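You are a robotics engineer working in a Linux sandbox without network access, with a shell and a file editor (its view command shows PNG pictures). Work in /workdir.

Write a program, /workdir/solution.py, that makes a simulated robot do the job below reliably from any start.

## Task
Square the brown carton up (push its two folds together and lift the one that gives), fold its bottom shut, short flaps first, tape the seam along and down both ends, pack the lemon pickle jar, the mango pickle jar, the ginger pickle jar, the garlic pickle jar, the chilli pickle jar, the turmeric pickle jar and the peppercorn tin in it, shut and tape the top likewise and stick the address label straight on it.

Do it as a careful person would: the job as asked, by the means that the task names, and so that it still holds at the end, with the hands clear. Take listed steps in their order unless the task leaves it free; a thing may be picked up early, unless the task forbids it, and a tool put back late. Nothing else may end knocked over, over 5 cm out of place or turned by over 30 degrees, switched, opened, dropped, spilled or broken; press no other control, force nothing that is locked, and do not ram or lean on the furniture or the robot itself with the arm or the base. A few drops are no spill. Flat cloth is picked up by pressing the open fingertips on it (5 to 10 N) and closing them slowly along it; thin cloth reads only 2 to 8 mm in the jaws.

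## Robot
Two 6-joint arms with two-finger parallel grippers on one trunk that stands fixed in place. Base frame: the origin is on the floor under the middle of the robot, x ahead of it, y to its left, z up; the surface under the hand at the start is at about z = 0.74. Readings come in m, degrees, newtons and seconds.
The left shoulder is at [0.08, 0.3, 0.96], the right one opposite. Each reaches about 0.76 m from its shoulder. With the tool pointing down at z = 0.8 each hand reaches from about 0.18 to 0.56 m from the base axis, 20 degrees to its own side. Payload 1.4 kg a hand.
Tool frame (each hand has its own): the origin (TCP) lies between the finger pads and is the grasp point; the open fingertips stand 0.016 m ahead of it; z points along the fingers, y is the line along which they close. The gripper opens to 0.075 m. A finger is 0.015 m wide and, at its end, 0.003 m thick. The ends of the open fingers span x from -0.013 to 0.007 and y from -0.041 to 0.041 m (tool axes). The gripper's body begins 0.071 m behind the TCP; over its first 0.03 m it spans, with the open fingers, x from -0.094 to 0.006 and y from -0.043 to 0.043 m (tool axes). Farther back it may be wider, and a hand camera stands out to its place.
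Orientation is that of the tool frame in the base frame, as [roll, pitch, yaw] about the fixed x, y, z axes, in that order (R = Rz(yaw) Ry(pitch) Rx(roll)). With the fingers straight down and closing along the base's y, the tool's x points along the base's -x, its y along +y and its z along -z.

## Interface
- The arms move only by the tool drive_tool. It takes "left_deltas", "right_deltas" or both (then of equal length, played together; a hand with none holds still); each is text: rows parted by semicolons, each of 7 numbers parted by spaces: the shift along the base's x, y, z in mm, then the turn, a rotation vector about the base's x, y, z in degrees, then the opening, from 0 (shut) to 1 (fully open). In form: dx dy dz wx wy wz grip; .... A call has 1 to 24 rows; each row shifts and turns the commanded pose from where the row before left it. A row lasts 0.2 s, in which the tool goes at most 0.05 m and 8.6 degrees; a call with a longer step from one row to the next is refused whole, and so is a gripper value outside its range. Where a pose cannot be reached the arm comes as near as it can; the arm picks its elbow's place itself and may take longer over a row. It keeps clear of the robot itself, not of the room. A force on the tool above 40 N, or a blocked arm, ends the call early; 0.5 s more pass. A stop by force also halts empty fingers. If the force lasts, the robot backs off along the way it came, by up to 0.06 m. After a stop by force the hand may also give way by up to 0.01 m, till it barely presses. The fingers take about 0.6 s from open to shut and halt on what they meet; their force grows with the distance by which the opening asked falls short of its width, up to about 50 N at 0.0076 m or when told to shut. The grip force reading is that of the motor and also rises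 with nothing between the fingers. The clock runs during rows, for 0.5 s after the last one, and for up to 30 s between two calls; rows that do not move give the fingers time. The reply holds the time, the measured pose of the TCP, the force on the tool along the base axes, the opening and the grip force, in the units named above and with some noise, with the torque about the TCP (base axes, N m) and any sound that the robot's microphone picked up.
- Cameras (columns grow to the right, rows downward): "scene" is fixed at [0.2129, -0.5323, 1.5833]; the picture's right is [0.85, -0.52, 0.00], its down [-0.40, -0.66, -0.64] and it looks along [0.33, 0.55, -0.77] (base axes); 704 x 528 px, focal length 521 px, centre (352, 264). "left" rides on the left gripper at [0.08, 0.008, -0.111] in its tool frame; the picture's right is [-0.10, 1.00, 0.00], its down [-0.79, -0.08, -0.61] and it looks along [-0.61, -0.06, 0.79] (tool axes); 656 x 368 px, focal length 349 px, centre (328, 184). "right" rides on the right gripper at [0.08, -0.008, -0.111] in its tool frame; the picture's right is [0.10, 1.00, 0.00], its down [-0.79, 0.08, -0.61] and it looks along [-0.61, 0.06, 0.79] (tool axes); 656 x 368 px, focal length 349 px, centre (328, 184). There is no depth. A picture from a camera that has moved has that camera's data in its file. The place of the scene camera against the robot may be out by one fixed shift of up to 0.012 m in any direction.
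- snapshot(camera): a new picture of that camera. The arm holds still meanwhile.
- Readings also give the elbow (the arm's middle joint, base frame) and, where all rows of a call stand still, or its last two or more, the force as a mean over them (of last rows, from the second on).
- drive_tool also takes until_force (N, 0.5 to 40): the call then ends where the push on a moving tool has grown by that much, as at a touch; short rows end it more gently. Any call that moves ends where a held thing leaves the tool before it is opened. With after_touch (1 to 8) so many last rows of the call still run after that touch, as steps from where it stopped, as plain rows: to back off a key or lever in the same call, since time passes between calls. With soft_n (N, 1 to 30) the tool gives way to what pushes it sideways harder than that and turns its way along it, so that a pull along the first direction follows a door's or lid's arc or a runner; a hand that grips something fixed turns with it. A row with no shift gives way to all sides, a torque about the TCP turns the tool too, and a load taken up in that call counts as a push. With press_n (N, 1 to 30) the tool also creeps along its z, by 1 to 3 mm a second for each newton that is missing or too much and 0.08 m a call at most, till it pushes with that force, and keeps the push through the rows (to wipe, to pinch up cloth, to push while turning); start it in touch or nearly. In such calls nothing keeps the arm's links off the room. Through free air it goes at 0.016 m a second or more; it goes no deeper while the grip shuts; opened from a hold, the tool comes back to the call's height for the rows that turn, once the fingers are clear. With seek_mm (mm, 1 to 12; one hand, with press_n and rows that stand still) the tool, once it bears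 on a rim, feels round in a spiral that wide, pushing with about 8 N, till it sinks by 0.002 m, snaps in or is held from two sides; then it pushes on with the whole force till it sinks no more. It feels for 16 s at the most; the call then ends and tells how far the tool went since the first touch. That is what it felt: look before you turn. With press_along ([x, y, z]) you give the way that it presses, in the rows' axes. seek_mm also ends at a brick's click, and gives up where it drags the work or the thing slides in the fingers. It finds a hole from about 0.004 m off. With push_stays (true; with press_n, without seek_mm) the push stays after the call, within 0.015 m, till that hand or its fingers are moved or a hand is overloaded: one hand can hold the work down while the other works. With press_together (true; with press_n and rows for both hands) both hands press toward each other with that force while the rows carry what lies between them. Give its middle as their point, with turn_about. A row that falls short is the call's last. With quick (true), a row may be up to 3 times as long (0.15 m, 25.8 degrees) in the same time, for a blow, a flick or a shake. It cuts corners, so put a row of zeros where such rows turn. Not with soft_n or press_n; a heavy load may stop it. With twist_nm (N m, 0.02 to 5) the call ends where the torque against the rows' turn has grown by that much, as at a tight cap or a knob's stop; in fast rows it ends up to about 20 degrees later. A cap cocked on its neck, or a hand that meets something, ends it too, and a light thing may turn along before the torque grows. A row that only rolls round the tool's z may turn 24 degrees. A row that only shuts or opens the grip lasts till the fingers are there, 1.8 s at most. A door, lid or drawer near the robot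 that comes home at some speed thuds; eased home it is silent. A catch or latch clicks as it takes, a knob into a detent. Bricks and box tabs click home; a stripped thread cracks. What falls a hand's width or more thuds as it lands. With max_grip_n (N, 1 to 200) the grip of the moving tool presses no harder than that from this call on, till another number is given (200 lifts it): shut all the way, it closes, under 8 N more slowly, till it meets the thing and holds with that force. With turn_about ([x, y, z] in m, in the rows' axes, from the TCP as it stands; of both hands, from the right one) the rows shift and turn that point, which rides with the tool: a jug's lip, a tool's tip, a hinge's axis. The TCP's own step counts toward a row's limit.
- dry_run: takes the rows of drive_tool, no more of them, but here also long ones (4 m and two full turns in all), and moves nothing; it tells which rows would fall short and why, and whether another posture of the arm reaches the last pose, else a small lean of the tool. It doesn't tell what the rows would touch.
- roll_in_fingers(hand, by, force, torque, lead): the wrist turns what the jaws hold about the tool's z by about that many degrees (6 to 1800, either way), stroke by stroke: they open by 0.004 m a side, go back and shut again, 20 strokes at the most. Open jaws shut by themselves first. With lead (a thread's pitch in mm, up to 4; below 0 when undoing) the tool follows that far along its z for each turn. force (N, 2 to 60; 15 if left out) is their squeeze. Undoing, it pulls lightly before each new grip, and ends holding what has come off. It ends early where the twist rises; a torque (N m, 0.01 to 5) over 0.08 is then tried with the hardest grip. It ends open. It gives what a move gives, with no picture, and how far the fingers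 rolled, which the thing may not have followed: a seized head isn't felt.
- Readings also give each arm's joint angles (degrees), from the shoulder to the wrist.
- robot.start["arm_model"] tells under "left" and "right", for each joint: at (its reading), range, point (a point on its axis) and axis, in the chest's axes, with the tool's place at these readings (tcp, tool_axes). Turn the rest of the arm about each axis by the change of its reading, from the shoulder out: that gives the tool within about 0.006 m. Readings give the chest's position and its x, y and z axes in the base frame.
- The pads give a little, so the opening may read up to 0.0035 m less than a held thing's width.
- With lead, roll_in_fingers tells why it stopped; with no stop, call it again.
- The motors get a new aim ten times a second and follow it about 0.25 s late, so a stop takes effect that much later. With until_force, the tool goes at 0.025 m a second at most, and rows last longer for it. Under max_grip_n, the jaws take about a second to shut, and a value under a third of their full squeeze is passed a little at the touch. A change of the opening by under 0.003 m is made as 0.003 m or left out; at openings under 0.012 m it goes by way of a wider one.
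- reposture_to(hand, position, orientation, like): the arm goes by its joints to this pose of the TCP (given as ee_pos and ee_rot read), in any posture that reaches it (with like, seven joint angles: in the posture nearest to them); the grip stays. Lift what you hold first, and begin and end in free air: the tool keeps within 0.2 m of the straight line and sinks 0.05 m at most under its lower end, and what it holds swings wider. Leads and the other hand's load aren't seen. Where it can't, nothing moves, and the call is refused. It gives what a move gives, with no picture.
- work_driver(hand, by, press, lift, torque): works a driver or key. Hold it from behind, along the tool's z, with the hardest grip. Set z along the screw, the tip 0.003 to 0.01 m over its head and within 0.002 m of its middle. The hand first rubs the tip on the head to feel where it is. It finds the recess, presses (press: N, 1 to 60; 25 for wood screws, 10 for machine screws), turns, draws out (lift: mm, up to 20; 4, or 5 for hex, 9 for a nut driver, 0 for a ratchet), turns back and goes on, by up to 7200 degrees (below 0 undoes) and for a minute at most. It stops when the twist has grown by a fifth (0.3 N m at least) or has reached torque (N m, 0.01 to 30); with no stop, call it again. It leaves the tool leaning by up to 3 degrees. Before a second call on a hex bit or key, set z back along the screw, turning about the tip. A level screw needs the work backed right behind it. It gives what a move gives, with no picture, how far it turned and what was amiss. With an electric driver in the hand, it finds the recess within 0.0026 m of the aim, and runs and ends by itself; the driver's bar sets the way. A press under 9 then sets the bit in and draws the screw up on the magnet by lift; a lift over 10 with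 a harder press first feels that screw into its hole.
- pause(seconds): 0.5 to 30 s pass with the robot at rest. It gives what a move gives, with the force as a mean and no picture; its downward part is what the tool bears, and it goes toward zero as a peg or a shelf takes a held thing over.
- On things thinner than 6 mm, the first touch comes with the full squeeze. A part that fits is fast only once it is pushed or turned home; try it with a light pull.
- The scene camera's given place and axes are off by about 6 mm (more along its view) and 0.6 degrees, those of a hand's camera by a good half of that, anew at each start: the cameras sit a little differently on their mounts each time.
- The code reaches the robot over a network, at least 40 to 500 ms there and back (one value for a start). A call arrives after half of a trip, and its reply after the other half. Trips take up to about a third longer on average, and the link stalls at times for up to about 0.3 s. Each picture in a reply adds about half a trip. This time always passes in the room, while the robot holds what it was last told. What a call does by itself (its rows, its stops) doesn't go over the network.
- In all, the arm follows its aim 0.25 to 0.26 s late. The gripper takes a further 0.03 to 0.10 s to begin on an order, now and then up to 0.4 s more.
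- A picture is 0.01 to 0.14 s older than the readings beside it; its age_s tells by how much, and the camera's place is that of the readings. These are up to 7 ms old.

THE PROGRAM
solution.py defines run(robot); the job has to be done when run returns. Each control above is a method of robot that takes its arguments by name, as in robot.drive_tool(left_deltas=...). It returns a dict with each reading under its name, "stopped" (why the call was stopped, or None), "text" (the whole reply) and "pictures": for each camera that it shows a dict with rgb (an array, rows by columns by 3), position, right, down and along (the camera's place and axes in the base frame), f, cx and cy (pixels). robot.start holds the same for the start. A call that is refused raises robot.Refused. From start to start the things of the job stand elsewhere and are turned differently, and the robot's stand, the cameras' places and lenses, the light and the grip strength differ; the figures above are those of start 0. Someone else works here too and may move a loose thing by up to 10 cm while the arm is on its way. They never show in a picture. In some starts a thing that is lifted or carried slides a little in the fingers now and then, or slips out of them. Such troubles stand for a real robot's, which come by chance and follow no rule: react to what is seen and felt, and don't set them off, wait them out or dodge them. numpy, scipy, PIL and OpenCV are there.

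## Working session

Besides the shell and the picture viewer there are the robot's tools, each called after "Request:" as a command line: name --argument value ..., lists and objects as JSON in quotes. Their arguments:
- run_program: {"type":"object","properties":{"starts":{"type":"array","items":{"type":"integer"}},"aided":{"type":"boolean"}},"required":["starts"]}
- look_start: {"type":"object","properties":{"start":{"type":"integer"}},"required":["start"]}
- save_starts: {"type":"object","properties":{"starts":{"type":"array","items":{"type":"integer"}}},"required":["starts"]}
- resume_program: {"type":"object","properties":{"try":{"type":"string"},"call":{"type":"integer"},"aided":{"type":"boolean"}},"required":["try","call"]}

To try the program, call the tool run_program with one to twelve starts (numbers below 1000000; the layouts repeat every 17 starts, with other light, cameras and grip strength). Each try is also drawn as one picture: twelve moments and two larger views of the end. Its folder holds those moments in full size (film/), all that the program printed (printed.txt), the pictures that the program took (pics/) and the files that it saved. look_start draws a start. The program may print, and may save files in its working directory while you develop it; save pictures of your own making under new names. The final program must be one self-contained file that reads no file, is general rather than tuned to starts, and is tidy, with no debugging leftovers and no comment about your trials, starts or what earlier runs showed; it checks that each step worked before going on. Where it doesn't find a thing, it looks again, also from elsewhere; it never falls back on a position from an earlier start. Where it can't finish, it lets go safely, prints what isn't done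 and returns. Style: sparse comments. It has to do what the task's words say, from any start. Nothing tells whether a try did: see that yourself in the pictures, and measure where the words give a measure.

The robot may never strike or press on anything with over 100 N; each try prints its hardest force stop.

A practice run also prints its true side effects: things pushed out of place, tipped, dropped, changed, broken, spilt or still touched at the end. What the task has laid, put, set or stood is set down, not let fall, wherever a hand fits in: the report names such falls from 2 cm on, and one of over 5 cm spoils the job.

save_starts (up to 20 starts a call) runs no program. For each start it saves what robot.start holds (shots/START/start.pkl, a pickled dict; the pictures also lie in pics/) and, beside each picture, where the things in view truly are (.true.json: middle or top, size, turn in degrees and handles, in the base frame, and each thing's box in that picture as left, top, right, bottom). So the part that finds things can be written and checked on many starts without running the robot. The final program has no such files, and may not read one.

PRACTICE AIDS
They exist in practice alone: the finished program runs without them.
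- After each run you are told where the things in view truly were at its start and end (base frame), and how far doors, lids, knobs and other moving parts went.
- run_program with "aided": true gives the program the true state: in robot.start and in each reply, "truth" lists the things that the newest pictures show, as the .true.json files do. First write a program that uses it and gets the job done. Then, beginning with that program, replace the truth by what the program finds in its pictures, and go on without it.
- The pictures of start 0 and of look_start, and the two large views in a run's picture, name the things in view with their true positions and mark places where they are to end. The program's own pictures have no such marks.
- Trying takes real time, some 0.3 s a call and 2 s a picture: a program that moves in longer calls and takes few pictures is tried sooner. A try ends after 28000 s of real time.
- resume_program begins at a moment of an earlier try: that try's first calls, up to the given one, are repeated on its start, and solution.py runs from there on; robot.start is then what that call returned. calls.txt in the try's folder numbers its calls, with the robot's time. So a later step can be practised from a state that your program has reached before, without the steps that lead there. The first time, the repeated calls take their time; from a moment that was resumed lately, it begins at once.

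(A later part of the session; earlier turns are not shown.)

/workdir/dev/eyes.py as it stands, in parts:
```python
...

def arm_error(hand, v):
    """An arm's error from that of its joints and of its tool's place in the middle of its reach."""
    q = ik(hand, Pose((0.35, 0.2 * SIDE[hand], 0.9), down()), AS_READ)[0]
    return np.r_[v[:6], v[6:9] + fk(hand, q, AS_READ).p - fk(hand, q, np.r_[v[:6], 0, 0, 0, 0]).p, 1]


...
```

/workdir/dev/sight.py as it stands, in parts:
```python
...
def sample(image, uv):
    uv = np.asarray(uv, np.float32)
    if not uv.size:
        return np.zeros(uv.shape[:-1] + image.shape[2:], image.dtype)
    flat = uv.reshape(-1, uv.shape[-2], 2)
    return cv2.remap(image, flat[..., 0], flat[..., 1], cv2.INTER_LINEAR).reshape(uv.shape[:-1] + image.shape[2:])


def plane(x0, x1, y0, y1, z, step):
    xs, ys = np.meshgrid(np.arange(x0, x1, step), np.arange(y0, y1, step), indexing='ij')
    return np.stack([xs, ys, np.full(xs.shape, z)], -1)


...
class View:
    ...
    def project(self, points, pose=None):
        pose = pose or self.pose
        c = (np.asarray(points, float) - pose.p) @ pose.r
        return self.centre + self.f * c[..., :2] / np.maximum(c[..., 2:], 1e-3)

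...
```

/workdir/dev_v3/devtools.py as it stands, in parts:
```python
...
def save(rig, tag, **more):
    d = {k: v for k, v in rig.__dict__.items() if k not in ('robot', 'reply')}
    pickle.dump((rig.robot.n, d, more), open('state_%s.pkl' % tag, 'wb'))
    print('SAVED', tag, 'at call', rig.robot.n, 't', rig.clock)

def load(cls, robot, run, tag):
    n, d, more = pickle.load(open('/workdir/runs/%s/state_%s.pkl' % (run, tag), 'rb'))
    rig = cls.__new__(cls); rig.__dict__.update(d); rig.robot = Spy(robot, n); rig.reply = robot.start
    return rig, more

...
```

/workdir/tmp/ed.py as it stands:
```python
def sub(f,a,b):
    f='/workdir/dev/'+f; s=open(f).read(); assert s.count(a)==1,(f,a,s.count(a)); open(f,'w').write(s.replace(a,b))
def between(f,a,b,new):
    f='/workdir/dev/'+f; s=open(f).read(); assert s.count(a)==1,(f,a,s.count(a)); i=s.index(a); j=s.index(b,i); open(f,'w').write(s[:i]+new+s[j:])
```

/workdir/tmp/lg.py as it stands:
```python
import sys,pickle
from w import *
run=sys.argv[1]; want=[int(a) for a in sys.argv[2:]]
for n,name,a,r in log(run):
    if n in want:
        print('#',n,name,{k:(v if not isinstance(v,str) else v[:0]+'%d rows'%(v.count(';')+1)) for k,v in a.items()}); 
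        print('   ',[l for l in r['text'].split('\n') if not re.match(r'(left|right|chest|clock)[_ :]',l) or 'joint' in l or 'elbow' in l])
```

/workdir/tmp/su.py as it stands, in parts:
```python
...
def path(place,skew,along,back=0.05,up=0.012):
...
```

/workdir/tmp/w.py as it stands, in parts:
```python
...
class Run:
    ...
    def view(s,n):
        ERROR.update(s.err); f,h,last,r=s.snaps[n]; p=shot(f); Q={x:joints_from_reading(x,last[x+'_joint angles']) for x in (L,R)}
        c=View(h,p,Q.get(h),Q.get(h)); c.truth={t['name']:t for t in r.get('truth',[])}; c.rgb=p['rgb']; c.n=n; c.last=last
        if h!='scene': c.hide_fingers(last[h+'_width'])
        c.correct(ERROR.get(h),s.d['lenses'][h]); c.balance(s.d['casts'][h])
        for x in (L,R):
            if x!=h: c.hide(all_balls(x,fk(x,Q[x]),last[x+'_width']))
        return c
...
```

```bash
cd /workdir/tmp; sed -n '/== 4/,$p' ../runs/094_start13/notes.txt | cut -c1-250; sed -n '/^#16[2-9] /,$p' ../runs/094_start13/moves.txt | cut -c1-170 | tail -32; python lg.py 094_start13 200 201 202 | cut -c1-900
```

```text
== 4 fold the short bottom flaps: call 161 t 272
#167 flap 0.0026
#176 pressed  moved [10, 3] [25. -0. -0. -5.]
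#182 flap 0.0026
#191 pressed  moved [1, 13] [25. 26. -0. -5.]
#196 carton bottom up [438, -65] [140.  26.  25.  -2.   1.] share 0.97 ERR [-5, -1] 1.5 true [25. 26. -0. -5.]
  [201] {'left hand out of reach, approached as far as the arm can': 'row 9 (row 9: the arm would meet the other arm; short by 0.008 m and 0.0 degrees)'}
!! #202 it found no way there; nothing moved [310]
#218 carton bottom up [439, -63] [139.  90.  90.  -1.   0.] share 0.97 ERR [-3, 0] -0.1 true [93. 96. -1. nan]
#223 carton bottom up [439, -64] [139.  90.  90.  -1.  -0.] share 0.97 ERR [-2, -1] -0.2 true [93. 96. -1. nan]
!! #225 there is no clear way for the right hand [306]
#162 r tip[365, 0, 1018] miss[3, 0, 3] F[-4, -4, -3] w53 | moved [5, 0] -1 [-0. -0.  0. -5.] tilt 90
#164 r tip[364, -1, 961] miss[3, 1, 5] F[3, 2, 1] w53 | moved [4, 0] -2 [-0. -0.  0. -5.] tilt 90
#166 r tip[364, -2, 961] miss[3, 2, 5] F[3, 4, 2] w3 | moved [4, 8] 2 [ 0. -0.  0. -5.] tilt 90
#168 r tip[393, -26, 942] miss[5, -7, -10] F[-6, 1, 2] w3 | moved [10, 4] 2 [51. -0. -0. -5.] tilt 90
#170 r tip[385, -19, 955] miss[1, 2, 4] F[-1, -1, -1] w3 | moved [10, 3] 1 [29. -0. -0. -5.] tilt 90
#172 r tip[384, -17, 958] miss[1, 1, 2] F[3, 1, 0] w23 | moved [10, 3] 2 [25. -0. -0. -5.] tilt 90
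#174 r tip[404, -34, 1007] miss[0, 0, 1] F[-5, -1, -2] w23 | moved [10, 3] 2 [25. -0. -0. -5.] tilt 90
#177 r tip[521, -146, 1019] miss[3, -2, 2] F[-9, -2, -5] w53 | moved [12, 3] 2 [25. -0. -0. -5.] tilt 90
#179 r tip[522, -147, 962] miss[2, -1, 4] F[6, 1, 2] w53 | moved [12, 3] 2 [25. -0. -0. -5.] tilt 90
#181 r tip[523, -148, 962] miss[1, 0, 4] F[5, 3, 1] w3 | moved [3, 10] 2 [25.  1. -0. -5.] tilt 90
#183 r tip[493, -120, 942] miss[-5, 1, -12] F[1, 0, 4] w3 | moved [2, 12] 2 [25. 52. -0. -5.] tilt 90
#185 r tip[501, -129, 959] miss[3, 0, 0] F[-4, -3, 0] w3 | moved [-1, 13] 3 [25. 29. -0. -5.] tilt 90
#187 r tip[505, -130, 959] miss[1, -1, 1] F[-4, -3, -1] w23 | moved [0, 13] 2 [25. 26. -0. -5.] tilt 90
#189 r tip[488, -113, 1005] miss[-1, 0, 3] F[-1, -1, -3] w23 | moved [1, 13] 2 [25. 26. -0. -5.] tilt 90
#192 l tip[263, 298, 1089] miss[0, 0, 1] F[-1, -1, 1] w0 r tip[410, -391, 1086] miss[0, -1, 4] F[4, -1, 4] w0 | moved [1, 13] 2 [25. 26. -0. -5.] tilt 90
#197 l tip[363, -3, 1015] miss[1, 0, 0] F[-4, 5, -3] w0 r tip[512, -129, 1014] miss[1, 1, 1] F[-4, -1, -3] w0 | moved [5, 1] -1 [25. 26. -0. -5.] tilt 90
#199 l tip[369, -9, 861] miss[-21, 19, -7] F[0, 1, -1] w0 r tip[510, -134, 865] miss[15, -13, 1] F[-3, 2, 2] w0 | moved [5, 2] -1 [166. 171.  -1.  -5.] tilt 90
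#201 l tip[385, -19, 968] miss[0, 0, 0] F[-11, 9, -2] w0 r tip[489, -98, 983] miss[-35, 18, 1] F[8, -5, -2] w0 | moved [5, 2] -1 [93. 96. -1. -5.] tilt 90
#206 l tip[390, -14, 967] miss[-4, -5, 0] F[-10, 10, -1] w30 | moved [4, 3] -1 [93. 96. -1. -5.] tilt 90
#208 r tip[504, -112, 983] miss[-17, 9, -2] F[-2, -2, -2] w30 | moved [4, 3] -1 [93. 96. -1. -5.] tilt 90
#210 l tip[408, -37, 1069] miss[-31, 24, -5] F[-4, 4, -3] w30 r tip[489, -121, 1068] miss[-3, 5, -5] F[2, 0, 2] w30 | moved [5, 2] -1 [93. 96. -1. -5.] tilt 90
#214 l tip[262, 297, 1086] miss[0, 1, 4] F[-1, 0, 2] w0 r tip[407, -389, 1087] miss[3, -3, 3] F[2, -1, 2] w0 | moved [4, 2] -1 [93. 96. -1. -5.] tilt 90
#219 l tip[262, 297, 1086] miss[0, 1, 4] F[0, 0, 2] w0 r tip[407, -389, 1087] miss[3, -3, 3] F[2, -2, 2] w0 | moved [3, 0] 0 [93. 96. -1. nan] tilt 90
#224 l tip[410, -37, 985] miss[0, -1, 1] F[-5, 5, -4] w0 | moved [3, 2] -0 [93. 96. -1. -5.] tilt 90
# 200 snapshot {'camera': '1 rows'}
    ['taken']
# 201 drive_tool {'left_deltas': '9 rows', 'right_deltas': '9 rows'}
    ['left_joint angles: [45.3, 28.8, 0.0, 67.7, 60.5, 90.9, 3.1]', 'left_elbow: [0.163, 0.195, 1.1912]', 'right_joint angles: [22.3, 29.7, 0.0, 64.1, 71.3, 68.8, -105.6]', 'right_elbow: [0.2001, -0.2431, 1.1891]', "left joints allow a turn about the tool's z of: [0.0, -110.0]", "right joints allow a turn about the tool's z of: [0.0, -10.0]"]
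# 202 snapshot {'camera': '1 rows'}
    ['taken']
```

```bash
cd /workdir/tmp; sed -n '/== 4/,$p' ../runs/094_start5/notes.txt | cut -c1-170 | head -24; sed -n '/^#20[0-9] /,/^#23[0-9] /p' ../runs/094_start5/moves.txt | cut -c1-170; echo; for s in 0 1 4 8 10 12 16; do echo "-- $s"; sed -n '/== 3/,/== 7/p' ../runs/094_start$s/notes.txt | grep ' carton ' | cut -c1-130;  done
```

```text
== 4 fold the short bottom flaps: call 166 t 255
#172 flap 0.0027
#181 pressed  moved [10, 4] [25. -0. -2. -3.]
#187 flap 0.0027
#196 pressed  moved [2, 13] [25. 25. -2. -3.]
#201 carton bottom up [441, -63] [143.  25.  25.   2.   1.] share 0.96 ERR [-2, -3] 0.7 true [25. 25. -2. nan]
#212 carton bottom up [442, -65] [142.  90.  90.   1.  -0.] share 0.97
== 5 fold the long bottom flaps: call 212 t 314
#215 flap 0.0027
#225 flap 0.0027
!! #230 stopped in row 3 (left hand): the held thing left the tool; the commanded pose is now the measured one [349, 335]
#242 carton bottom up [375, -48] [122.  90.  90.  26.  42.] share 0.97 ERR [-3, -4] 0.8 true [92. 95. 27. 44.]
#245 flap 0.0027
#256 carton bottom up [378, -44] [122.  90.  90.  48.  42.] share 0.97 ERR [0, -2] 0.6 true [92. 95. 49. nan]
== 6 tape the bottom: call 256 t 400
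#260 gun [368, -473] 52 share 0.91 ERR [2, -4] 1.4
#264 handle 0.0218
#269 gun up  moved [4, 1] [nan 95. 49. 44.]
#273 hold [0.337 0.014 0.921] moved [7, 6] [92. 95. 90. 90.]
#274 roll [-170, -40] [-163, 13, -50]
#275 roll [-160, -50] [-154, 7, -60]
#276 roll [-150, -50] [-145, 3, -55]
#277 roll [-140, -50] [-135, 3, -54]
#278 roll [-130, -50] [-126, 0, -50]
#202 l tip[363, -3, 1015] miss[0, -2, 1] F[-4, 4, -4] w0 r tip[519, -123, 1014] miss[0, 1, 1] F[-9, -2, -5] w0 | moved [4, 3] -1 [25. 25. -2. -3.] tilt 90
#204 l tip[370, -15, 861] miss[-23, 22, -7] F[2, -2, 0] w0 r tip[515, -130, 863] miss[16, -11, 4] F[-3, 0, 1] w0 | moved [3, 2] -0 [165. 171.  -2.  nan] tilt 90
#206 l tip[385, -21, 972] miss[36, -26, 12] F[-12, 10, -3] w0 r tip[494, -94, 983] miss[-36, 17, 0] F[14, -2, 2] w0 | moved [4, 3] -1 [93. 96. -2. -5.] tilt 90
#208 l tip[264, 298, 1089] miss[-1, 0, 1] F[0, -1, 1] w0 r tip[410, -392, 1090] miss[0, 0, 0] F[2, 0, 2] w0 | moved [3, 2] -1 [93. 96. -2. nan] tilt 90
#213 l tip[378, 87, 958] miss[1, -1, 1] F[1, 2, 2] w52
#214 l tip[425, 52, 957] miss[1, -4, 2] F[-2, 3, 0] w52
#215 l tip[426, 50, 959] miss[0, -2, 0] F[-2, 1, 0] w3
#216 l tip[401, 20, 929] miss[-6, 2, -22] F[2, 0, 7] w3
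#217 r tip[480, -50, 992] miss[2, 4, 2] F[-7, -4, -4] w0
#218 r tip[469, -62, 940] miss[-9, -9, -24] F[5, 4, 12] w0
#219 l tip[400, 20, 927] miss[0, -4, 4] F[1, 1, -4] w11
#220 l tip[357, 52, 927] miss[1, -1, 4] F[2, -2, -2] w11
#221 r tip[457, -57, 921] miss[-1, -13, -38] F[1, 2, 17] w0
#222 r tip[504, -23, 1016] miss[-2, 2, 1] F[8, 4, 2] w0
#223 l tip[282, -35, 958] miss[-1, -1, 1] F[1, 1, -3] w53
#224 l tip[326, -72, 958] miss[3, -2, 1] F[-3, 2, 0] w53
#225 l tip[327, -73, 957] miss[1, -1, 2] F[0, 4, -1] w3
#226 l tip[372, -38, 967] miss[-27, 1, -66] F[-1, 4, 14] w3
#227 r tip[447, -83, 1005] miss[-15, -26, -11] F[2, 6, -1] w0
#228 r tip[468, -71, 974] miss[-28, -22, -52] F[1, 0, 14] w0
#229 l tip[358, -46, 957] miss[-5, 3, -26] F[0, 0, 3] w12
#230 l tip[329, -19, 945] miss[0, 0, 0] F[-1, 0, 1] w11

-- 0
#173 carton bottom up [445, -72] [142.  26.  25.  -1.  -6.] share 0.96 ERR [-4, -9] -1.0 true [24. 25. -1. nan]
#184 carton bottom up [447, -69] [142.  90.  90.  -2.  -6.] share 0.97 ERR [-3, -5] -0.9 true [93. 95. -2. nan]
#208 carton bottom up [439, -68] [141.  90.  90.  49.  50.] share 0.96 ERR [-4, -5] -0.0 true [93. 95. 49. nan]
#271 carton bottom up [441, -69] [139.  90.  90.  90.  90.] share 0.98 ERR [-5, -5] -1.7 true [93. 95. 90. 90.]
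== 7 turn the carton over: call 271 t 423
-- 1
#174 carton bottom up [426, -62] [139.  25.  27.  -1.  -1.] share 0.97 ERR [-4, 3] 0.4 true [24. 25. -1. -3.]
#185 carton bottom up [426, -59] [139.  90.  90.  -2.  -3.] share 0.97 ERR [-4, 4] -0.6 true [92. 93. -1. -3.]
#209 carton bottom up [430, -54] [140.  90.  90.  48.  49.] share 0.96 ERR [-4, 5] 0.6 true [92. 93. 48. 49.]
#273 carton bottom up [434, -55] [141.  90.  90.  90.  90.] share 0.97 ERR [-4, 5] 0.2 true [92. 93. 90. nan]
== 7 turn the carton over: call 273 t 395
-- 4
#185 carton bottom up [437, -70] [132.  25.  26.  -1.  -4.] share 0.95 ERR [-2, -1] -0.9 true [25. 26. -2. nan]
#196 carton bottom up [441, -71] [133.  90.  90.  -1.  -6.] share 0.96 ERR [-2, 1] -0.7 true [93. 94. -1. nan]
#220 carton bottom up [438, -70] [133.  90.  90.  49.  49.] share 0.95 ERR [-1, 1] 0.6 true [93. 94. 49. nan]
#285 carton bottom up [440, -71] [132.  90.  90.  90.  90.] share 0.97 ERR [-3, 1] -0.8 true [93. 94. 90. 90.]
== 7 turn the carton over: call 285 t 498
-- 8
#240 carton bottom up [441, -64] [141.  25.  26.  -1.   1.] share 0.96 ERR [-4, -2] 1.1 true [24. 25. -1. nan]
#251 carton bottom up [443, -69] [138.  90.  90.  -1.  -1.] share 0.95 ERR [-4, -1] 0.2 true [91. 93. -1. nan]
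#275 carton bottom up [440, -71] [138.  90.  90.  49.  50.] share 0.94 ERR [-3, 0] 0.7 true [91. 93. 48. nan]
#339 carton bottom up [446, -71] [139.  90.  90.  90.  90.] share 0.96 ERR [-6, -1] 0.4 true [91. 93. 90. 90.]
== 7 turn the carton over: call 339 t 449
-- 10
#159 carton bottom up [429, -72] [136.  25.  27.  -2.  -1.] share 0.96 ERR [-3, 6] -0.3 true [25. 25. -0. nan]
#170 carton bottom up [429, -72] [136.  90.  90.  -2.  -2.] share 0.97 ERR [-2, 6] -0.2 true [93. 94. -1. nan]
#194 carton bottom up [428, -72] [136.  90.  90.  48.  49.] share 0.97 ERR [-2, 7] 0.4 true [93. 94. 49. nan]
#259 carton bottom up [432, -73] [137.  90.  90.  90.  90.] share 0.98 ERR [-4, 7] 0.6 true [93. 94. 90. 90.]
== 7 turn the carton over: call 259 t 413
-- 12
#196 carton bottom up [425, -65] [140.  25.  27.  -1.  -6.] share 0.97 ERR [-5, -1] 0.5 true [24. 25. -1. nan]
#207 carton bottom up [431, -66] [139.  90.  90.  -1.  -9.] share 0.97 ERR [-1, -1] -0.5 true [91. 94. -1. nan]
#231 carton bottom up [429, -66] [138.  90.  90.  49.  49.] share 0.96 ERR [-3, 0] -0.3 true [91. 93. 48. nan]
#297 carton bottom up [432, -68] [138.  90.  90.  90.  91.] share 0.98 ERR [-4, 0] -0.7 true [91. 93. 90. 90.]
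== 7 turn the carton over: call 297 t 419
-- 16
#175 carton bottom up [438, -72] [136.  24.  27.  -1.  -3.] share 0.94 ERR [0, -1] -0.1 true [24. 25.  0. nan]
#186 carton bottom up [438, -71] [135.  90.  90.  -2.  -4.] share 0.96 ERR [-1, 0] -0.5 true [92. 94. -2. nan]
#210 carton bottom up [435, -70] [134.  90.  90.  48.  48.] share 0.96 ERR [1, 0] -0.2 true [92. 93. 49. nan]
#273 carton bottom up [436, -70] [135.  90.  90.  90.  90.] share 0.98 ERR [-1, 0] 0.2 true [92. 93. 90. 90.]
== 7 turn the carton over: call 273 t 387
```

```bash
cd /workdir/tmp; sed -n 255,269p ../dev/job.py; echo; sed -n '/== 8/,/== 9/p' ../runs/094_start0/notes.txt | cut -c1-150 | head -14; sed -n '/^#30[0-9] /,/^#32[3-9] /p' ../runs/094_start0/moves.txt | cut -c1-120; echo; sed -n '/== 8/,$p' ../runs/094_start1/notes.txt | cut -c1-150 | tail -14;  sed -n '/^#40[5-9] /,/^#42[3-9] /p' ../runs/094_start1/moves.txt | cut -c1-120
```

```text
            box, goal = self.carton.frame, self.carton.moved(place)
            edge = flap_frame(box, X, self.carton.angles[0]) @ vec(0, FLAP, 0)
            self.travel({L: Pose(edge + 0.036 * Z, (box @ hold).r)}, grip={L: 0.8})
            self.go({L: [Pose(edge - 0.005 * Z, (box @ hold).r), (box @ hold).shifted(0.006 * Z)]}, speed=0.1)
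            self.pinch(L)
            self.guesses.append(goal)
            self.settle(L, (goal.moved(aim).frame @ hold).shifted((self.pose[L].p - (box @ hold).p) * Z), speed=0.08)
            self.go({L: self.pose[L].shifted(0.005 * Z)}, grip={L: 0.5}, rest=1)
            self.go({L: self.aim[L].shifted(0.06 * Z)})
            self.carton = goal
            self.watch()
            aim += 0.6 * np.clip(place - self.carton.place, (-0.02, -0.02, -8), (0.02, 0.02, 8))
        if not self.carton.near(np.array(place), 0.025, 9):
            raise Trouble('the carton does not come to its place')


== 8 pack the goods: call 300 t 473
#303 flap 0.0027
#311 carton upright [373, 43] [141.   2.   2.   1.   1.] share 0.97 ERR [-4, -2] -1.3 true [-1. nan -0.  1.]
#313 lid lemon  lean 35 was [-3, -1] now [-2, -2]
  [319] {'heard': 'thud'}
!! #319 stopped in row 4 (left hand): the held thing left the tool; the commanded pose is now the measured one [445, 119]
#331 carton upright [373, 43] [140.   2.   4.   1.   1.] share 0.97 ERR [-4, -2] -1.8 true [-1. nan -0.  1.]
#336 lid lemon  lean 35 was [-2, -1] now [-2, -2]
#347 stow lemon pickle jar 0.7519 -0.081 0
#353 carton upright [380, 42] [136.   2.   5.   1.   1.] share 0.97 ERR [-6, -3] -3.5 true [-1. nan -0.  1.]
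#356 lid mango  lean 36 was [1, -2] now [1, 0]
#368 lid mango  lean 0 was [-3, -1] now [-1, -2]
#377 stow mango pickle jar 0.749 0.081 0
#383 carton upright [380, 41] [136.   2.   6.   1.   1.] share 0.96 ERR [-5, -4] -3.5 true [-1. nan -0.  1.]
#301 l tip[366, 11, 930] miss[1, -2, 4] F[-5, 5, -2] w60
#302 l tip[365, 10, 883] miss[-2, -2, 1] F[1, 0, 3] w60
#303 l tip[365, 10, 881] miss[-1, -2, 3] F[1, -1, 2] w3
#304 l tip[291, 108, 880] miss[-2, 7, 1] F[3, -3, 2] w3
#305 l tip[289, 116, 880] miss[-3, 5, 2] F[2, -2, 0] w3
#306 l tip[290, 115, 882] miss[0, 1, 3] F[-1, 0, -1] w38
#307 l tip[289, 115, 944] miss[1, 0, 1] F[0, 2, -2] w38
#308 l tip[262, 295, 1088] miss[1, 3, 2] F[0, -2, 3] w0 r tip[407, -392, 1087] miss[3, 0, 3] F[2, -1, 2] w0
#312 l tip[498, 327, 875] miss[3, 1, 5] F[-3, 0, 0] w75
#314 l tip[520, 313, 834] miss[1, 4, 2] F[1, 0, 3] w75
#315 l tip[520, 316, 833] miss[3, 4, 4] F[-5, -2, 0] w75
#316 l tip[526, 316, 790] miss[1, 1, 3] F[0, 2, 2] w75
#317 l tip[526, 315, 790] miss[1, 2, 4] F[0, 2, 2] w46
#318 l tip[526, 315, 879] miss[6, 1, 12] F[0, 1, -3] w46
#319 l tip[537, 315, 1026] miss[0, 0, 0] F[1, 0, 0] w0
#323 l tip[536, 315, 1026] miss[0, 0, 0] F[0, 0, 0] w30

#374 carton upright [377, 49] [139.   3.   4.   0.   3.] share 0.96 ERR [-5, 8] -1.6 true [-0. -1. -0.  1.]
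#376 lid garlic lean 0 was [-1, 2] now [1, 4]
#387 stow garlic pickle jar 0.7502 -0.045 -0.051
#393 carton upright [378, 49] [139.   3.   4.   0.   3.] share 0.96 ERR [-4, 7] -1.6 true [-0. nan -0.  1.]
#395 lid chilli lean 0 was [1, 5] now [0, 5]
#406 stow chilli pickle jar 0.7497 0.045 0.051
#412 carton upright [378, 49] [139.   3.   4.   0.   4.] share 0.95 ERR [-5, 8] -1.6 true [-1. -1. -0.  1.]
#415 lid turmer lean 26 was [-3, 2] now [-1, 5]
  [420] {'heard': 'thud'}
#424 lid turmer lean 26 was [58, 23] now None
!! #441 the turmeric pickle jar is not to be seen [445, 113, 107, 71, 19]
#453 carton upright [379, 49] [139.   2.   4.   0.   5.] share 0.96 ERR [-3, 8] -1.1 true [-1. -1. -0.  1.]
#456 lid turmer lean 26 was [58, 23] now None
!! #473 the turmeric pickle jar is not to be seen [445, 113, 107, 71, 19]
#405 l tip[304, 41, 804] miss[4, -5, 8] F[2, -1, -5] w46
#406 l tip[305, 40, 799] miss[3, -4, 3] F[0, 0, 0] w46
#407 l tip[305, 40, 799] miss[3, -4, 3] F[-2, 2, 0] w57
#408 l tip[323, 47, 937] miss[1, 1, 3] F[-2, 0, -1] w57
#409 l tip[262, 298, 1090] miss[1, 0, 1] F[0, -2, 2] w0 r tip[406, -392, 1089] miss[4, 1, 2] F[1, -1, 1] w0
#413 r tip[406, -392, 1089] miss[4, 1, 2] F[1, 0, 1] w0
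#414 l tip[609, 295, 873] miss[-1, 1, -3] F[-6, -1, -1] w75
#416 l tip[621, 301, 833] miss[2, 1, 3] F[8, -1, 0] w75
#417 l tip[622, 301, 834] miss[2, 2, 3] F[-2, 0, -2] w75
#418 l tip[625, 303, 790] miss[4, 2, 3] F[0, 0, 1] w75
#419 l tip[624, 304, 787] miss[5, 1, 7] F[2, 0, 0] w47
#420 l tip[632, 305, 890] miss[0, 0, 0] F[-2, 0, 0] w10
#421 l tip[632, 304, 890] miss[0, 0, 0] F[8, 0, 2] w75
#422 r tip[406, -392, 1089] miss[4, 0, 2] F[0, 1, 0] w0
#423 l tip[608, 297, 865] miss[0, -1, 5] F[-1, 1, 0] w75
```

```bash
cd /workdir/runs; ls 094_start0 | head -30; grep -l 'thud\|left the tool' */notes.txt */printed.txt */calls.txt 2>/dev/null | head -30; cd ../tmp; python w.py 094_start1 2 0.75 415 424 425 444; python lg.py 094_start1 419 420 | cut -c1-600
```

```text
calls.txt
film
film.png
fits.pkl
log.pkl
moves.txt
notes.txt
pics
printed.txt
solution.py
state_0.pkl
state_1.pkl
state_10.pkl
state_2.pkl
state_3.pkl
state_4.pkl
state_5.pkl
state_6.pkl
state_7.pkl
state_8.pkl
state_9.pkl
081_start13/notes.txt
081_start16/notes.txt
083_start0/notes.txt
094_start0/notes.txt
094_start1/notes.txt
094_start5/notes.txt
015_start6/printed.txt
029_start6/printed.txt
067_start6/printed.txt
094_start0/printed.txt
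094_start5/printed.txt
[415, 424, 425, 444]
# 419 drive_tool {'max_grip_n': 30, 'left_deltas': '1 rows'}
    ['left_joint angles: [1.0, 60.4, 0.0, 56.3, 39.0, 97.0, 15.3]', 'left_elbow: [0.309, 0.2949, 1.091]', 'right_joint angles: [-28.5, -7.5, 0.0, 91.9, 65.2, 52.7, -94.4]', 'right_elbow: [0.047, -0.293, 1.222]', "left joints allow a turn about the tool's z of: [130.0, -100.0]"]
# 420 drive_tool {'left_deltas': '9 rows'}
    ['left_joint angles: [1.1, 57.4, 0.0, 38.6, 56.8, 97.3, 15.1]', 'left_elbow: [0.3031, 0.296, 1.1019]', 'right_joint angles: [-28.5, -7.5, 0.0, 91.9, 65.2, 52.7, -94.4]', 'right_elbow: [0.047, -0.293, 1.222]', "left joints allow a turn about the tool's z of: [130.0, -100.0]", 'heard: thud', 'stopped in row 9 (left hand): the held thing left the tool; the commanded pose is now the measured one']
```

View /workdir/tmp/m.png

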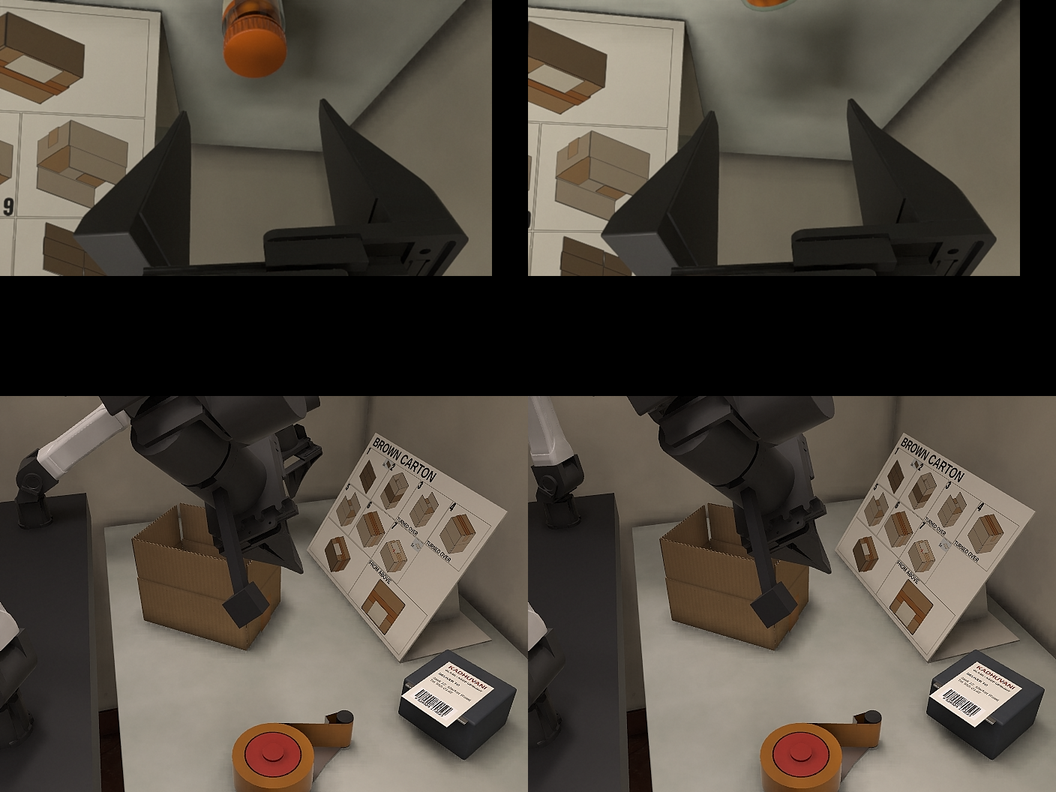

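```bash
cd /workdir/runs; grep -h 'thud\|left the tool' 081_start13/notes.txt 081_start16/notes.txt 083_start0/notes.txt 015_start6/printed.txt 029_start6/printed.txt 067_start6/printed.txt | cut -c1-200; echo; for d in 08[0-9]_start* 09*_start*; do n=$(grep -c ' lid .* now \[' $d/notes.txt 2>/dev/null); m=$(grep -c 'thud' $d/notes.txt 2>/dev/null); [ "$n" != "0" ] && [ -n "$n" ] && echo -n "$d:$n/$m "; done; echo; cat 094_start0/printed.txt | cut -c1-300; tail -5 094_start0/calls.txt | cut -c1-200
```

```text
!! #28 stopped in row 3 (left hand): the held thing left the tool; the commanded pose is now the measured one [154, 92, 92, 69, 36]
!! #59 stopped in row 4 (left hand): the held thing left the tool; the commanded pose is now the measured one [154, 92, 92, 69, 29]
!! #28 stopped in row 3 (left hand): the held thing left the tool; the commanded pose is now the measured one [155, 92, 92, 69, 36]
  [8 drive_tool]  {'heard': 'thud', 'stops so far': 1}
  [9 drive_tool]  {'the left forearm leant on something, up to 26 N': '', 'heard': 'thud', 'stops so far': 1}
  [97 drive_tool] stopped in row 3 (left hand): the held thing left the tool; the commanded pose is now the measured one 
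  [355 drive_tool] stopped in row 3 (left hand): the held thing left the tool; the commanded pose is now the measured one 

080_start0:1/0 080_start13:1/0 080_start16:7/0 080_start3:1/0 080_start7:2/0 080_start9:3/0 081_start0:2/0 081_start13:1/0 081_start16:3/0 081_start3:3/0 081_start7:6/0 081_start9:7/0 083_start0:1/0 083_start13:3/0 083_start16:3/0 083_start3:3/0 087_start0:2/0 087_start13:4/0 087_start16:3/0 087_start3:3/0 093_start0:2/0 093_start12:20/0 093_start13:4/0 093_start16:4/0 093_start3:3/0 093_start6:10/0 094_start0:11/1 094_start1:10/1 094_start10:3/0 094_start12:13/0 094_start13:4/0 094_start16:14/0 094_start2:4/0 094_start3:3/0 094_start4:3/0 094_start5:3/0 094_start7:6/0 094_start8:11/0 
Trouble: stopped in row 4 (left hand): the held thing left the tool; the commanded pose is now the measured one
ABORTED
664 989.1 s snapshot
665 989.5 s snapshot
666 990.4 s snapshot
667 990.7 s snapshot
668 991.0 s snapshot
```

```bash
cd /workdir/runs; for d in 081_start13 081_start16 083_start0 081_start0; do echo "-- $d"; grep -B3 -A2 'left the tool' $d/notes.txt | cut -c1-150; done; grep -B12 -A6 'left the tool' 067_start6/printed.txt | cut -c1-170; sed -n '/^#2[3-9] /p' 083_start0/moves.txt 081_start13/moves.txt| cut -c1-100
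```

```text
-- 081_start13
#19 label [699, -262] 0 share 0.83 ERR [-1, -2] 0.0
== 1 square the carton up: call 19 t 28
#22 lid chilli lean 36 was [-2, -1] now [-4, 0]
!! #28 stopped in row 3 (left hand): the held thing left the tool; the commanded pose is now the measured one [154, 92, 92, 69, 36]
-- 081_start16
#22 lid pepper lean 54 was [0, -3] now [4, -5]
#38 lid chilli lean 0 was [2, 1] now [2, 0]
#54 lid turmer lean 0 was [1, 2] now [1, 1]
!! #59 stopped in row 4 (left hand): the held thing left the tool; the commanded pose is now the measured one [154, 92, 92, 69, 29]
-- 083_start0
#19 label [766, -310] 26 share 0.84 ERR [0, -6] 1.8
== 1 square the carton up: call 19 t 26
#22 lid chilli lean 36 was [-3, -4] now [0, -2]
!! #28 stopped in row 3 (left hand): the held thing left the tool; the commanded pose is now the measured one [155, 92, 92, 69, 36]
-- 081_start0
[0.373  0.0375 0.838 ] 138.65222278030635
lemon score 1.00 w0.0465 jar-tcp [-8.  0. 24.]
  hover [-2. -5.] 1 tcp [ 1. -1. -0.]
  placed [26. -4.] 2 z cmd 0.755 true 0.000->0.785 box [0.3995 0.016 ] 136.2
garlic score 1.00 w0.0462 jar-tcp [-1.  1. 31.]
  hover [-10.   5.] 7 tcp [-0. -0. -2.]
  placed [9. 4.] 0 z cmd 0.754 true 0.789->0.782 box [0.416  0.0095] 132.2
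chilli score 0.81 w0.0465 jar-tcp [ 1.  3. 29.]
  [355 drive_tool] stopped in row 3 (left hand): the held thing left the tool; the commanded pose is now the measured one 
  hover [  71. -284.] 0 tcp [-1.  1.  0.]
  placed [  71. -284.] 0 z cmd 0.761 true 0.775->0.775 box [0.416  0.0095] 132.2
ginger lean 0.9299999999999999 -0.8191520442889919 0.0
  moved [ 0.137  0.127 -0.035]
Traceback (most recent call last):
#23 l tip[625, 72, 825] miss[3, 2, 5] w75
#24 l tip[629, 74, 832] miss[2, 1, 2] w75
#25 l tip[633, 73, 787] miss[4, 1, 4] w75
#26 l tip[633, 74, 787] miss[4, 0, 4] w48
#27 l tip[624, 79, 818] miss[8, -4, 16] w47
#28 l tip[606, 78, 919] miss[0, 0, 0] w24sed: can't read 081_start13/moves.txt: No such file or directory
```

```bash
cd /workdir; cp -r dev dev_v7; cat > solution.py <<'E'
import sys; sys.path.insert(0,'/workdir/dev')
from devtools import *
def run(robot):
    calls=[]; f=open('/workdir/runs/094_start0/log.pkl','rb')
    while len(calls)<320: calls.append(pickle.load(f))
    for n,name,a,r in calls[316:319]:
        if 'max_grip_n' in a: a=dict(a,max_grip_n=200)
        x=getattr(robot,name)(**a); print(n,x['clock'],r['clock'],x['left_width'],x['left_gripper_force'],r['left_gripper_force'],x['left_ee_pos'],x['stopped'],x.get('heard'))
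E
```

```text
(no output)
```

Request:
resume_program --try "094_start0" --call 316

```text
start 0: the program ran to its end; ended at 505 s after 3 calls; force stops 0; side effects: none; picture: runs/095_start0/film.png
truly, at the start (base frame, m): brown carton middle [0.401, 0.014, 0.742], turned -78.0 degrees; lemon pickle jar middle [0.308, 0.204, 0.775], turned 126.0 degrees; brown carton inside top [0.36, 0.005, 0.824], turned -78.0 degrees; mango pickle jar middle [0.564, 0.45, 0.775], turned 49.0 degrees; ginger pickle jar middle [0.432, 0.452, 0.775], turned 179.0 degrees; garlic pickle jar middle [0.304, 0.289, 0.775], turned 35.0 degrees; chilli pickle jar middle [0.623, 0.077, 0.775], turned -30.0 degrees; turmeric pickle jar middle [0.412, 0.331, 0.775], turned 7.0 degrees; peppercorn tin middle [0.55, 0.165, 0.766], turned -175.0 degrees; address label middle [0.766, -0.304, 0.815], turned -66.0 degrees; brown carton left bottom flap middle [0.312, 0.026, 0.748], turned to 0.0 degrees (shut 90.0, open 0.0); brown carton front bottom flap middle [0.315, -0.004, 0.742], turned to -0.0 degrees (shut 90.0, open 0.0); brown carton back bottom flap middle [0.349, -0.161, 0.751], turned to 0.0 degrees (shut 90.0, open 0.0); brown carton left wall middle [0.395, 0.044, 0.748], turned to 2.0 degrees (shut 90.0, open 0.0); brown carton right bottom flap middle [0.359, -0.189, 0.745], turned to -0.0 degrees (shut 90.0, open 0.0); brown carton back wall middle [0.435, -0.142, 0.751], turned to 178.0 degrees (shut 90.0, open 0.0)
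truly, at the end (base frame, m): brown carton middle [0.328, -0.021, 0.79], turned 141.0 degrees; lemon pickle jar middle [0.6, 0.351, 0.765], turned 113.0 degrees; brown carton inside top [0.38, 0.042, 0.748], turned 141.0 degrees; mango pickle jar middle [0.564, 0.45, 0.775], turned 49.0 degrees; ginger pickle jar middle [0.432, 0.452, 0.775], turned 179.0 degrees; garlic pickle jar middle [0.304, 0.289, 0.775], turned 35.0 degrees; chilli pickle jar middle [0.498, 0.401, 0.775], turned -24.0 degrees; turmeric pickle jar middle [0.412, 0.331, 0.775], turned 7.0 degrees; peppercorn tin middle [0.55, 0.165, 0.766], turned -175.0 degrees; address label middle [0.766, -0.304, 0.815], turned -66.0 degrees; brown carton back top flap middle [0.427, 0.109, 0.879], turned to 0.9 degrees (shut 90.0, open 0.0); red tape gun middle [0.407, -0.386, 0.769], turned 52.0 degrees; brown carton back wall middle [0.427, 0.109, 0.79], turned to 92.4 degrees (shut 90.0, open 0.0); brown carton right top flap middle [0.291, 0.115, 0.875], turned to -0.8 degrees (shut 90.0, open 0.0); brown carton left top flap middle [0.464, -0.027, 0.875], turned to 0.9 degrees (shut 90.0, open 0.0); brown carton right wall middle [0.291, 0.115, 0.79], turned to 87.6 degrees (shut 90.0, open 0.0)
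truly, parts that move: brown carton left bottom flap turns from 90 (shut) to 0 (open) degrees: 0 at the start, -0.9 to 166.5 on the way, 90 at the end; brown carton front bottom flap turns from 90 (shut) to 0 (open) degrees: -0 at the start, -2.8 to 90.4 on the way, 90.2 at the end; brown carton back bottom flap turns from 90 (shut) to 0 (open) degrees: 0 at the start, -16.5 to 90.5 on the way, 90.2 at the end; brown carton left wall turns from 90 (shut) to 0 (open) degrees: 2 at the start, 2 to 135 on the way, 87.6 at the end; brown carton right bottom flap turns from 90 (shut) to 0 (open) degrees: -0 at the start, -6.5 to 170.9 on the way, 90.8 at the end; brown carton back wall turns from 90 (shut) to 0 (open) degrees: 178 at the start, 45 to 178 on the way, 92.4 at the end; brown carton left top flap turns from 90 (shut) to 0 (open) degrees: 0 at the start, 0 to 4 on the way, 0.9 at the end; brown carton front top flap turns from 90 (shut) to 0 (open) degrees: -0 at the start, -0.3 to 1.3 on the way, -0.3 at the end
317 500.4 500.7 0.0456 49.8 29.1 [0.5155, 0.3221, 0.8065] None None
318 502.9 503.2 0.0456 50.1 28.7 [0.5159, 0.3218, 0.897] None None
319 504.9 506.0 0.0 39.0 7.4 [0.524, 0.3227, 1.0514] stopped in row 4 (left hand): the held thing left the tool; the commanded pose is now the measured one thud
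```

```bash
cd /workdir/tmp; python - <<'E'
from w import *
r=Run('094_start1'); ims=[]
for n in sorted(r.snaps):
    if 424<=n<=444:
        t=[t for t in r.snaps[n][3].get('truth',[]) if 'turmeric' in t['name']]
        if t:
            print(n,r.snaps[n][1],t[0] if not ims else t[0].get('box')); v=r.view(n); u=v.project(t[0]['centre']).astype(int)
            im=np.pad(v.rgb,((60,60),(60,60),(0,0)))[u[1]:u[1]+120,u[0]:u[0]+120]
            if im.shape[:2]==(120,120): ims.append(cv2.resize(im,(300,300),interpolation=cv2.INTER_CUBIC))
Image.fromarray(np.hstack(ims[:4])).save('m.png')
E
```

```text
424 left {'name': 'turmeric pickle jar', 'centre': [0.558, 0.275, 0.765], 'size': [0.05, 0.05, 0.07], 'yaw': 114.0, 'tilt': 90, 'foot_top_z': [0.73, 0.8]}
425 scene {'name': 'turmeric pickle jar', 'centre': [0.558, 0.275, 0.765], 'size': [0.05, 0.05, 0.07], 'yaw': 114.0, 'tilt': 90, 'foot_top_z': [0.73, 0.8]}
427 left None
428 scene None
430 left None
431 scene None
434 left None
435 scene None
437 left None
438 scene None
440 left None
441 scene None
442 left None
443 right None
444 scene None
```

View /workdir/tmp/m.png

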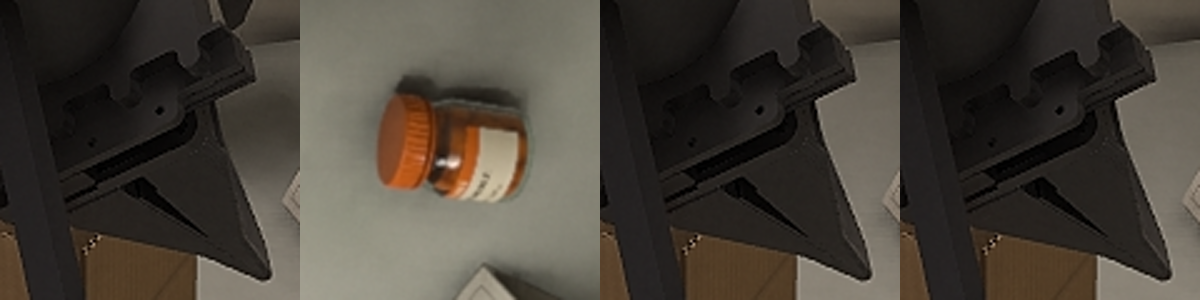

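```bash
cd /workdir/tmp; python - <<'E'
from ed import *
sub('eyes.py','''def arm_error(hand, v):''','''def left_edge(views):
    """Where the table ends, at the dark gap before the side wall."""
    grid, falls = plane(0.3, 0.6, 0.4, 0.6, TABLE, 0.002), []
    for view in views:
        uv = view.project(grid)
        strip = np.ma.masked_where(sample(view.usable, uv) < 0.99, sample(view.log, uv).mean(2))
        falls.append(strip[:, :-4] - strip[:, 4:])
    return grid[0, 2 + np.ma.median(np.ma.vstack(falls), 0).argmax(), 1]


def arm_error(hand, v):''')
E
python - <<'E'
from w import *
import eyes
for s,t in ((0,.525),(1,.49),(2,.44),(3,.53),(4,.46),(5,.505),(7,.48),(8,.47),(10,.475),(12,.48),(13,.54),(16,.47)):
    r=Run('094_start%d'%s); V=[r.view(n) for n in sorted(r.snaps) if n<=19]
    grid=plane(0.3, 0.6, 0.4, 0.6, TABLE, 0.002)
    print(s,t,round(eyes.left_edge(V),3),[round(eyes.left_edge([v]),3) for v in V if (sample(v.usable,v.project(grid))>.99).mean()>.3])
E
```

```text
0 0.525 0.532 [np.float64(0.528), np.float64(0.532), np.float64(0.532)]
1 0.49 0.488 [np.float64(0.488), np.float64(0.478)]
2 0.44 0.438 [np.float64(0.438)]
3 0.53 0.534 [np.float64(0.534), np.float64(0.534)]
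4 0.46 0.486 [np.float64(0.484), np.float64(0.486), np.float64(0.486)]
5 0.505 0.532 [np.float64(0.53), np.float64(0.534), np.float64(0.534)]
7 0.48 0.488 [np.float64(0.488)]
8 0.47 0.486 [np.float64(0.484), np.float64(0.484), np.float64(0.488), np.float64(0.478)]
10 0.475 0.492 [np.float64(0.492), np.float64(0.494), np.float64(0.49)]
12 0.48 0.486 [np.float64(0.486), np.float64(0.442)]
13 0.54 0.59 [np.float64(0.562), np.float64(0.562), np.float64(0.59)]
16 0.47 0.534 [np.float64(0.534), np.float64(0.536)]
```

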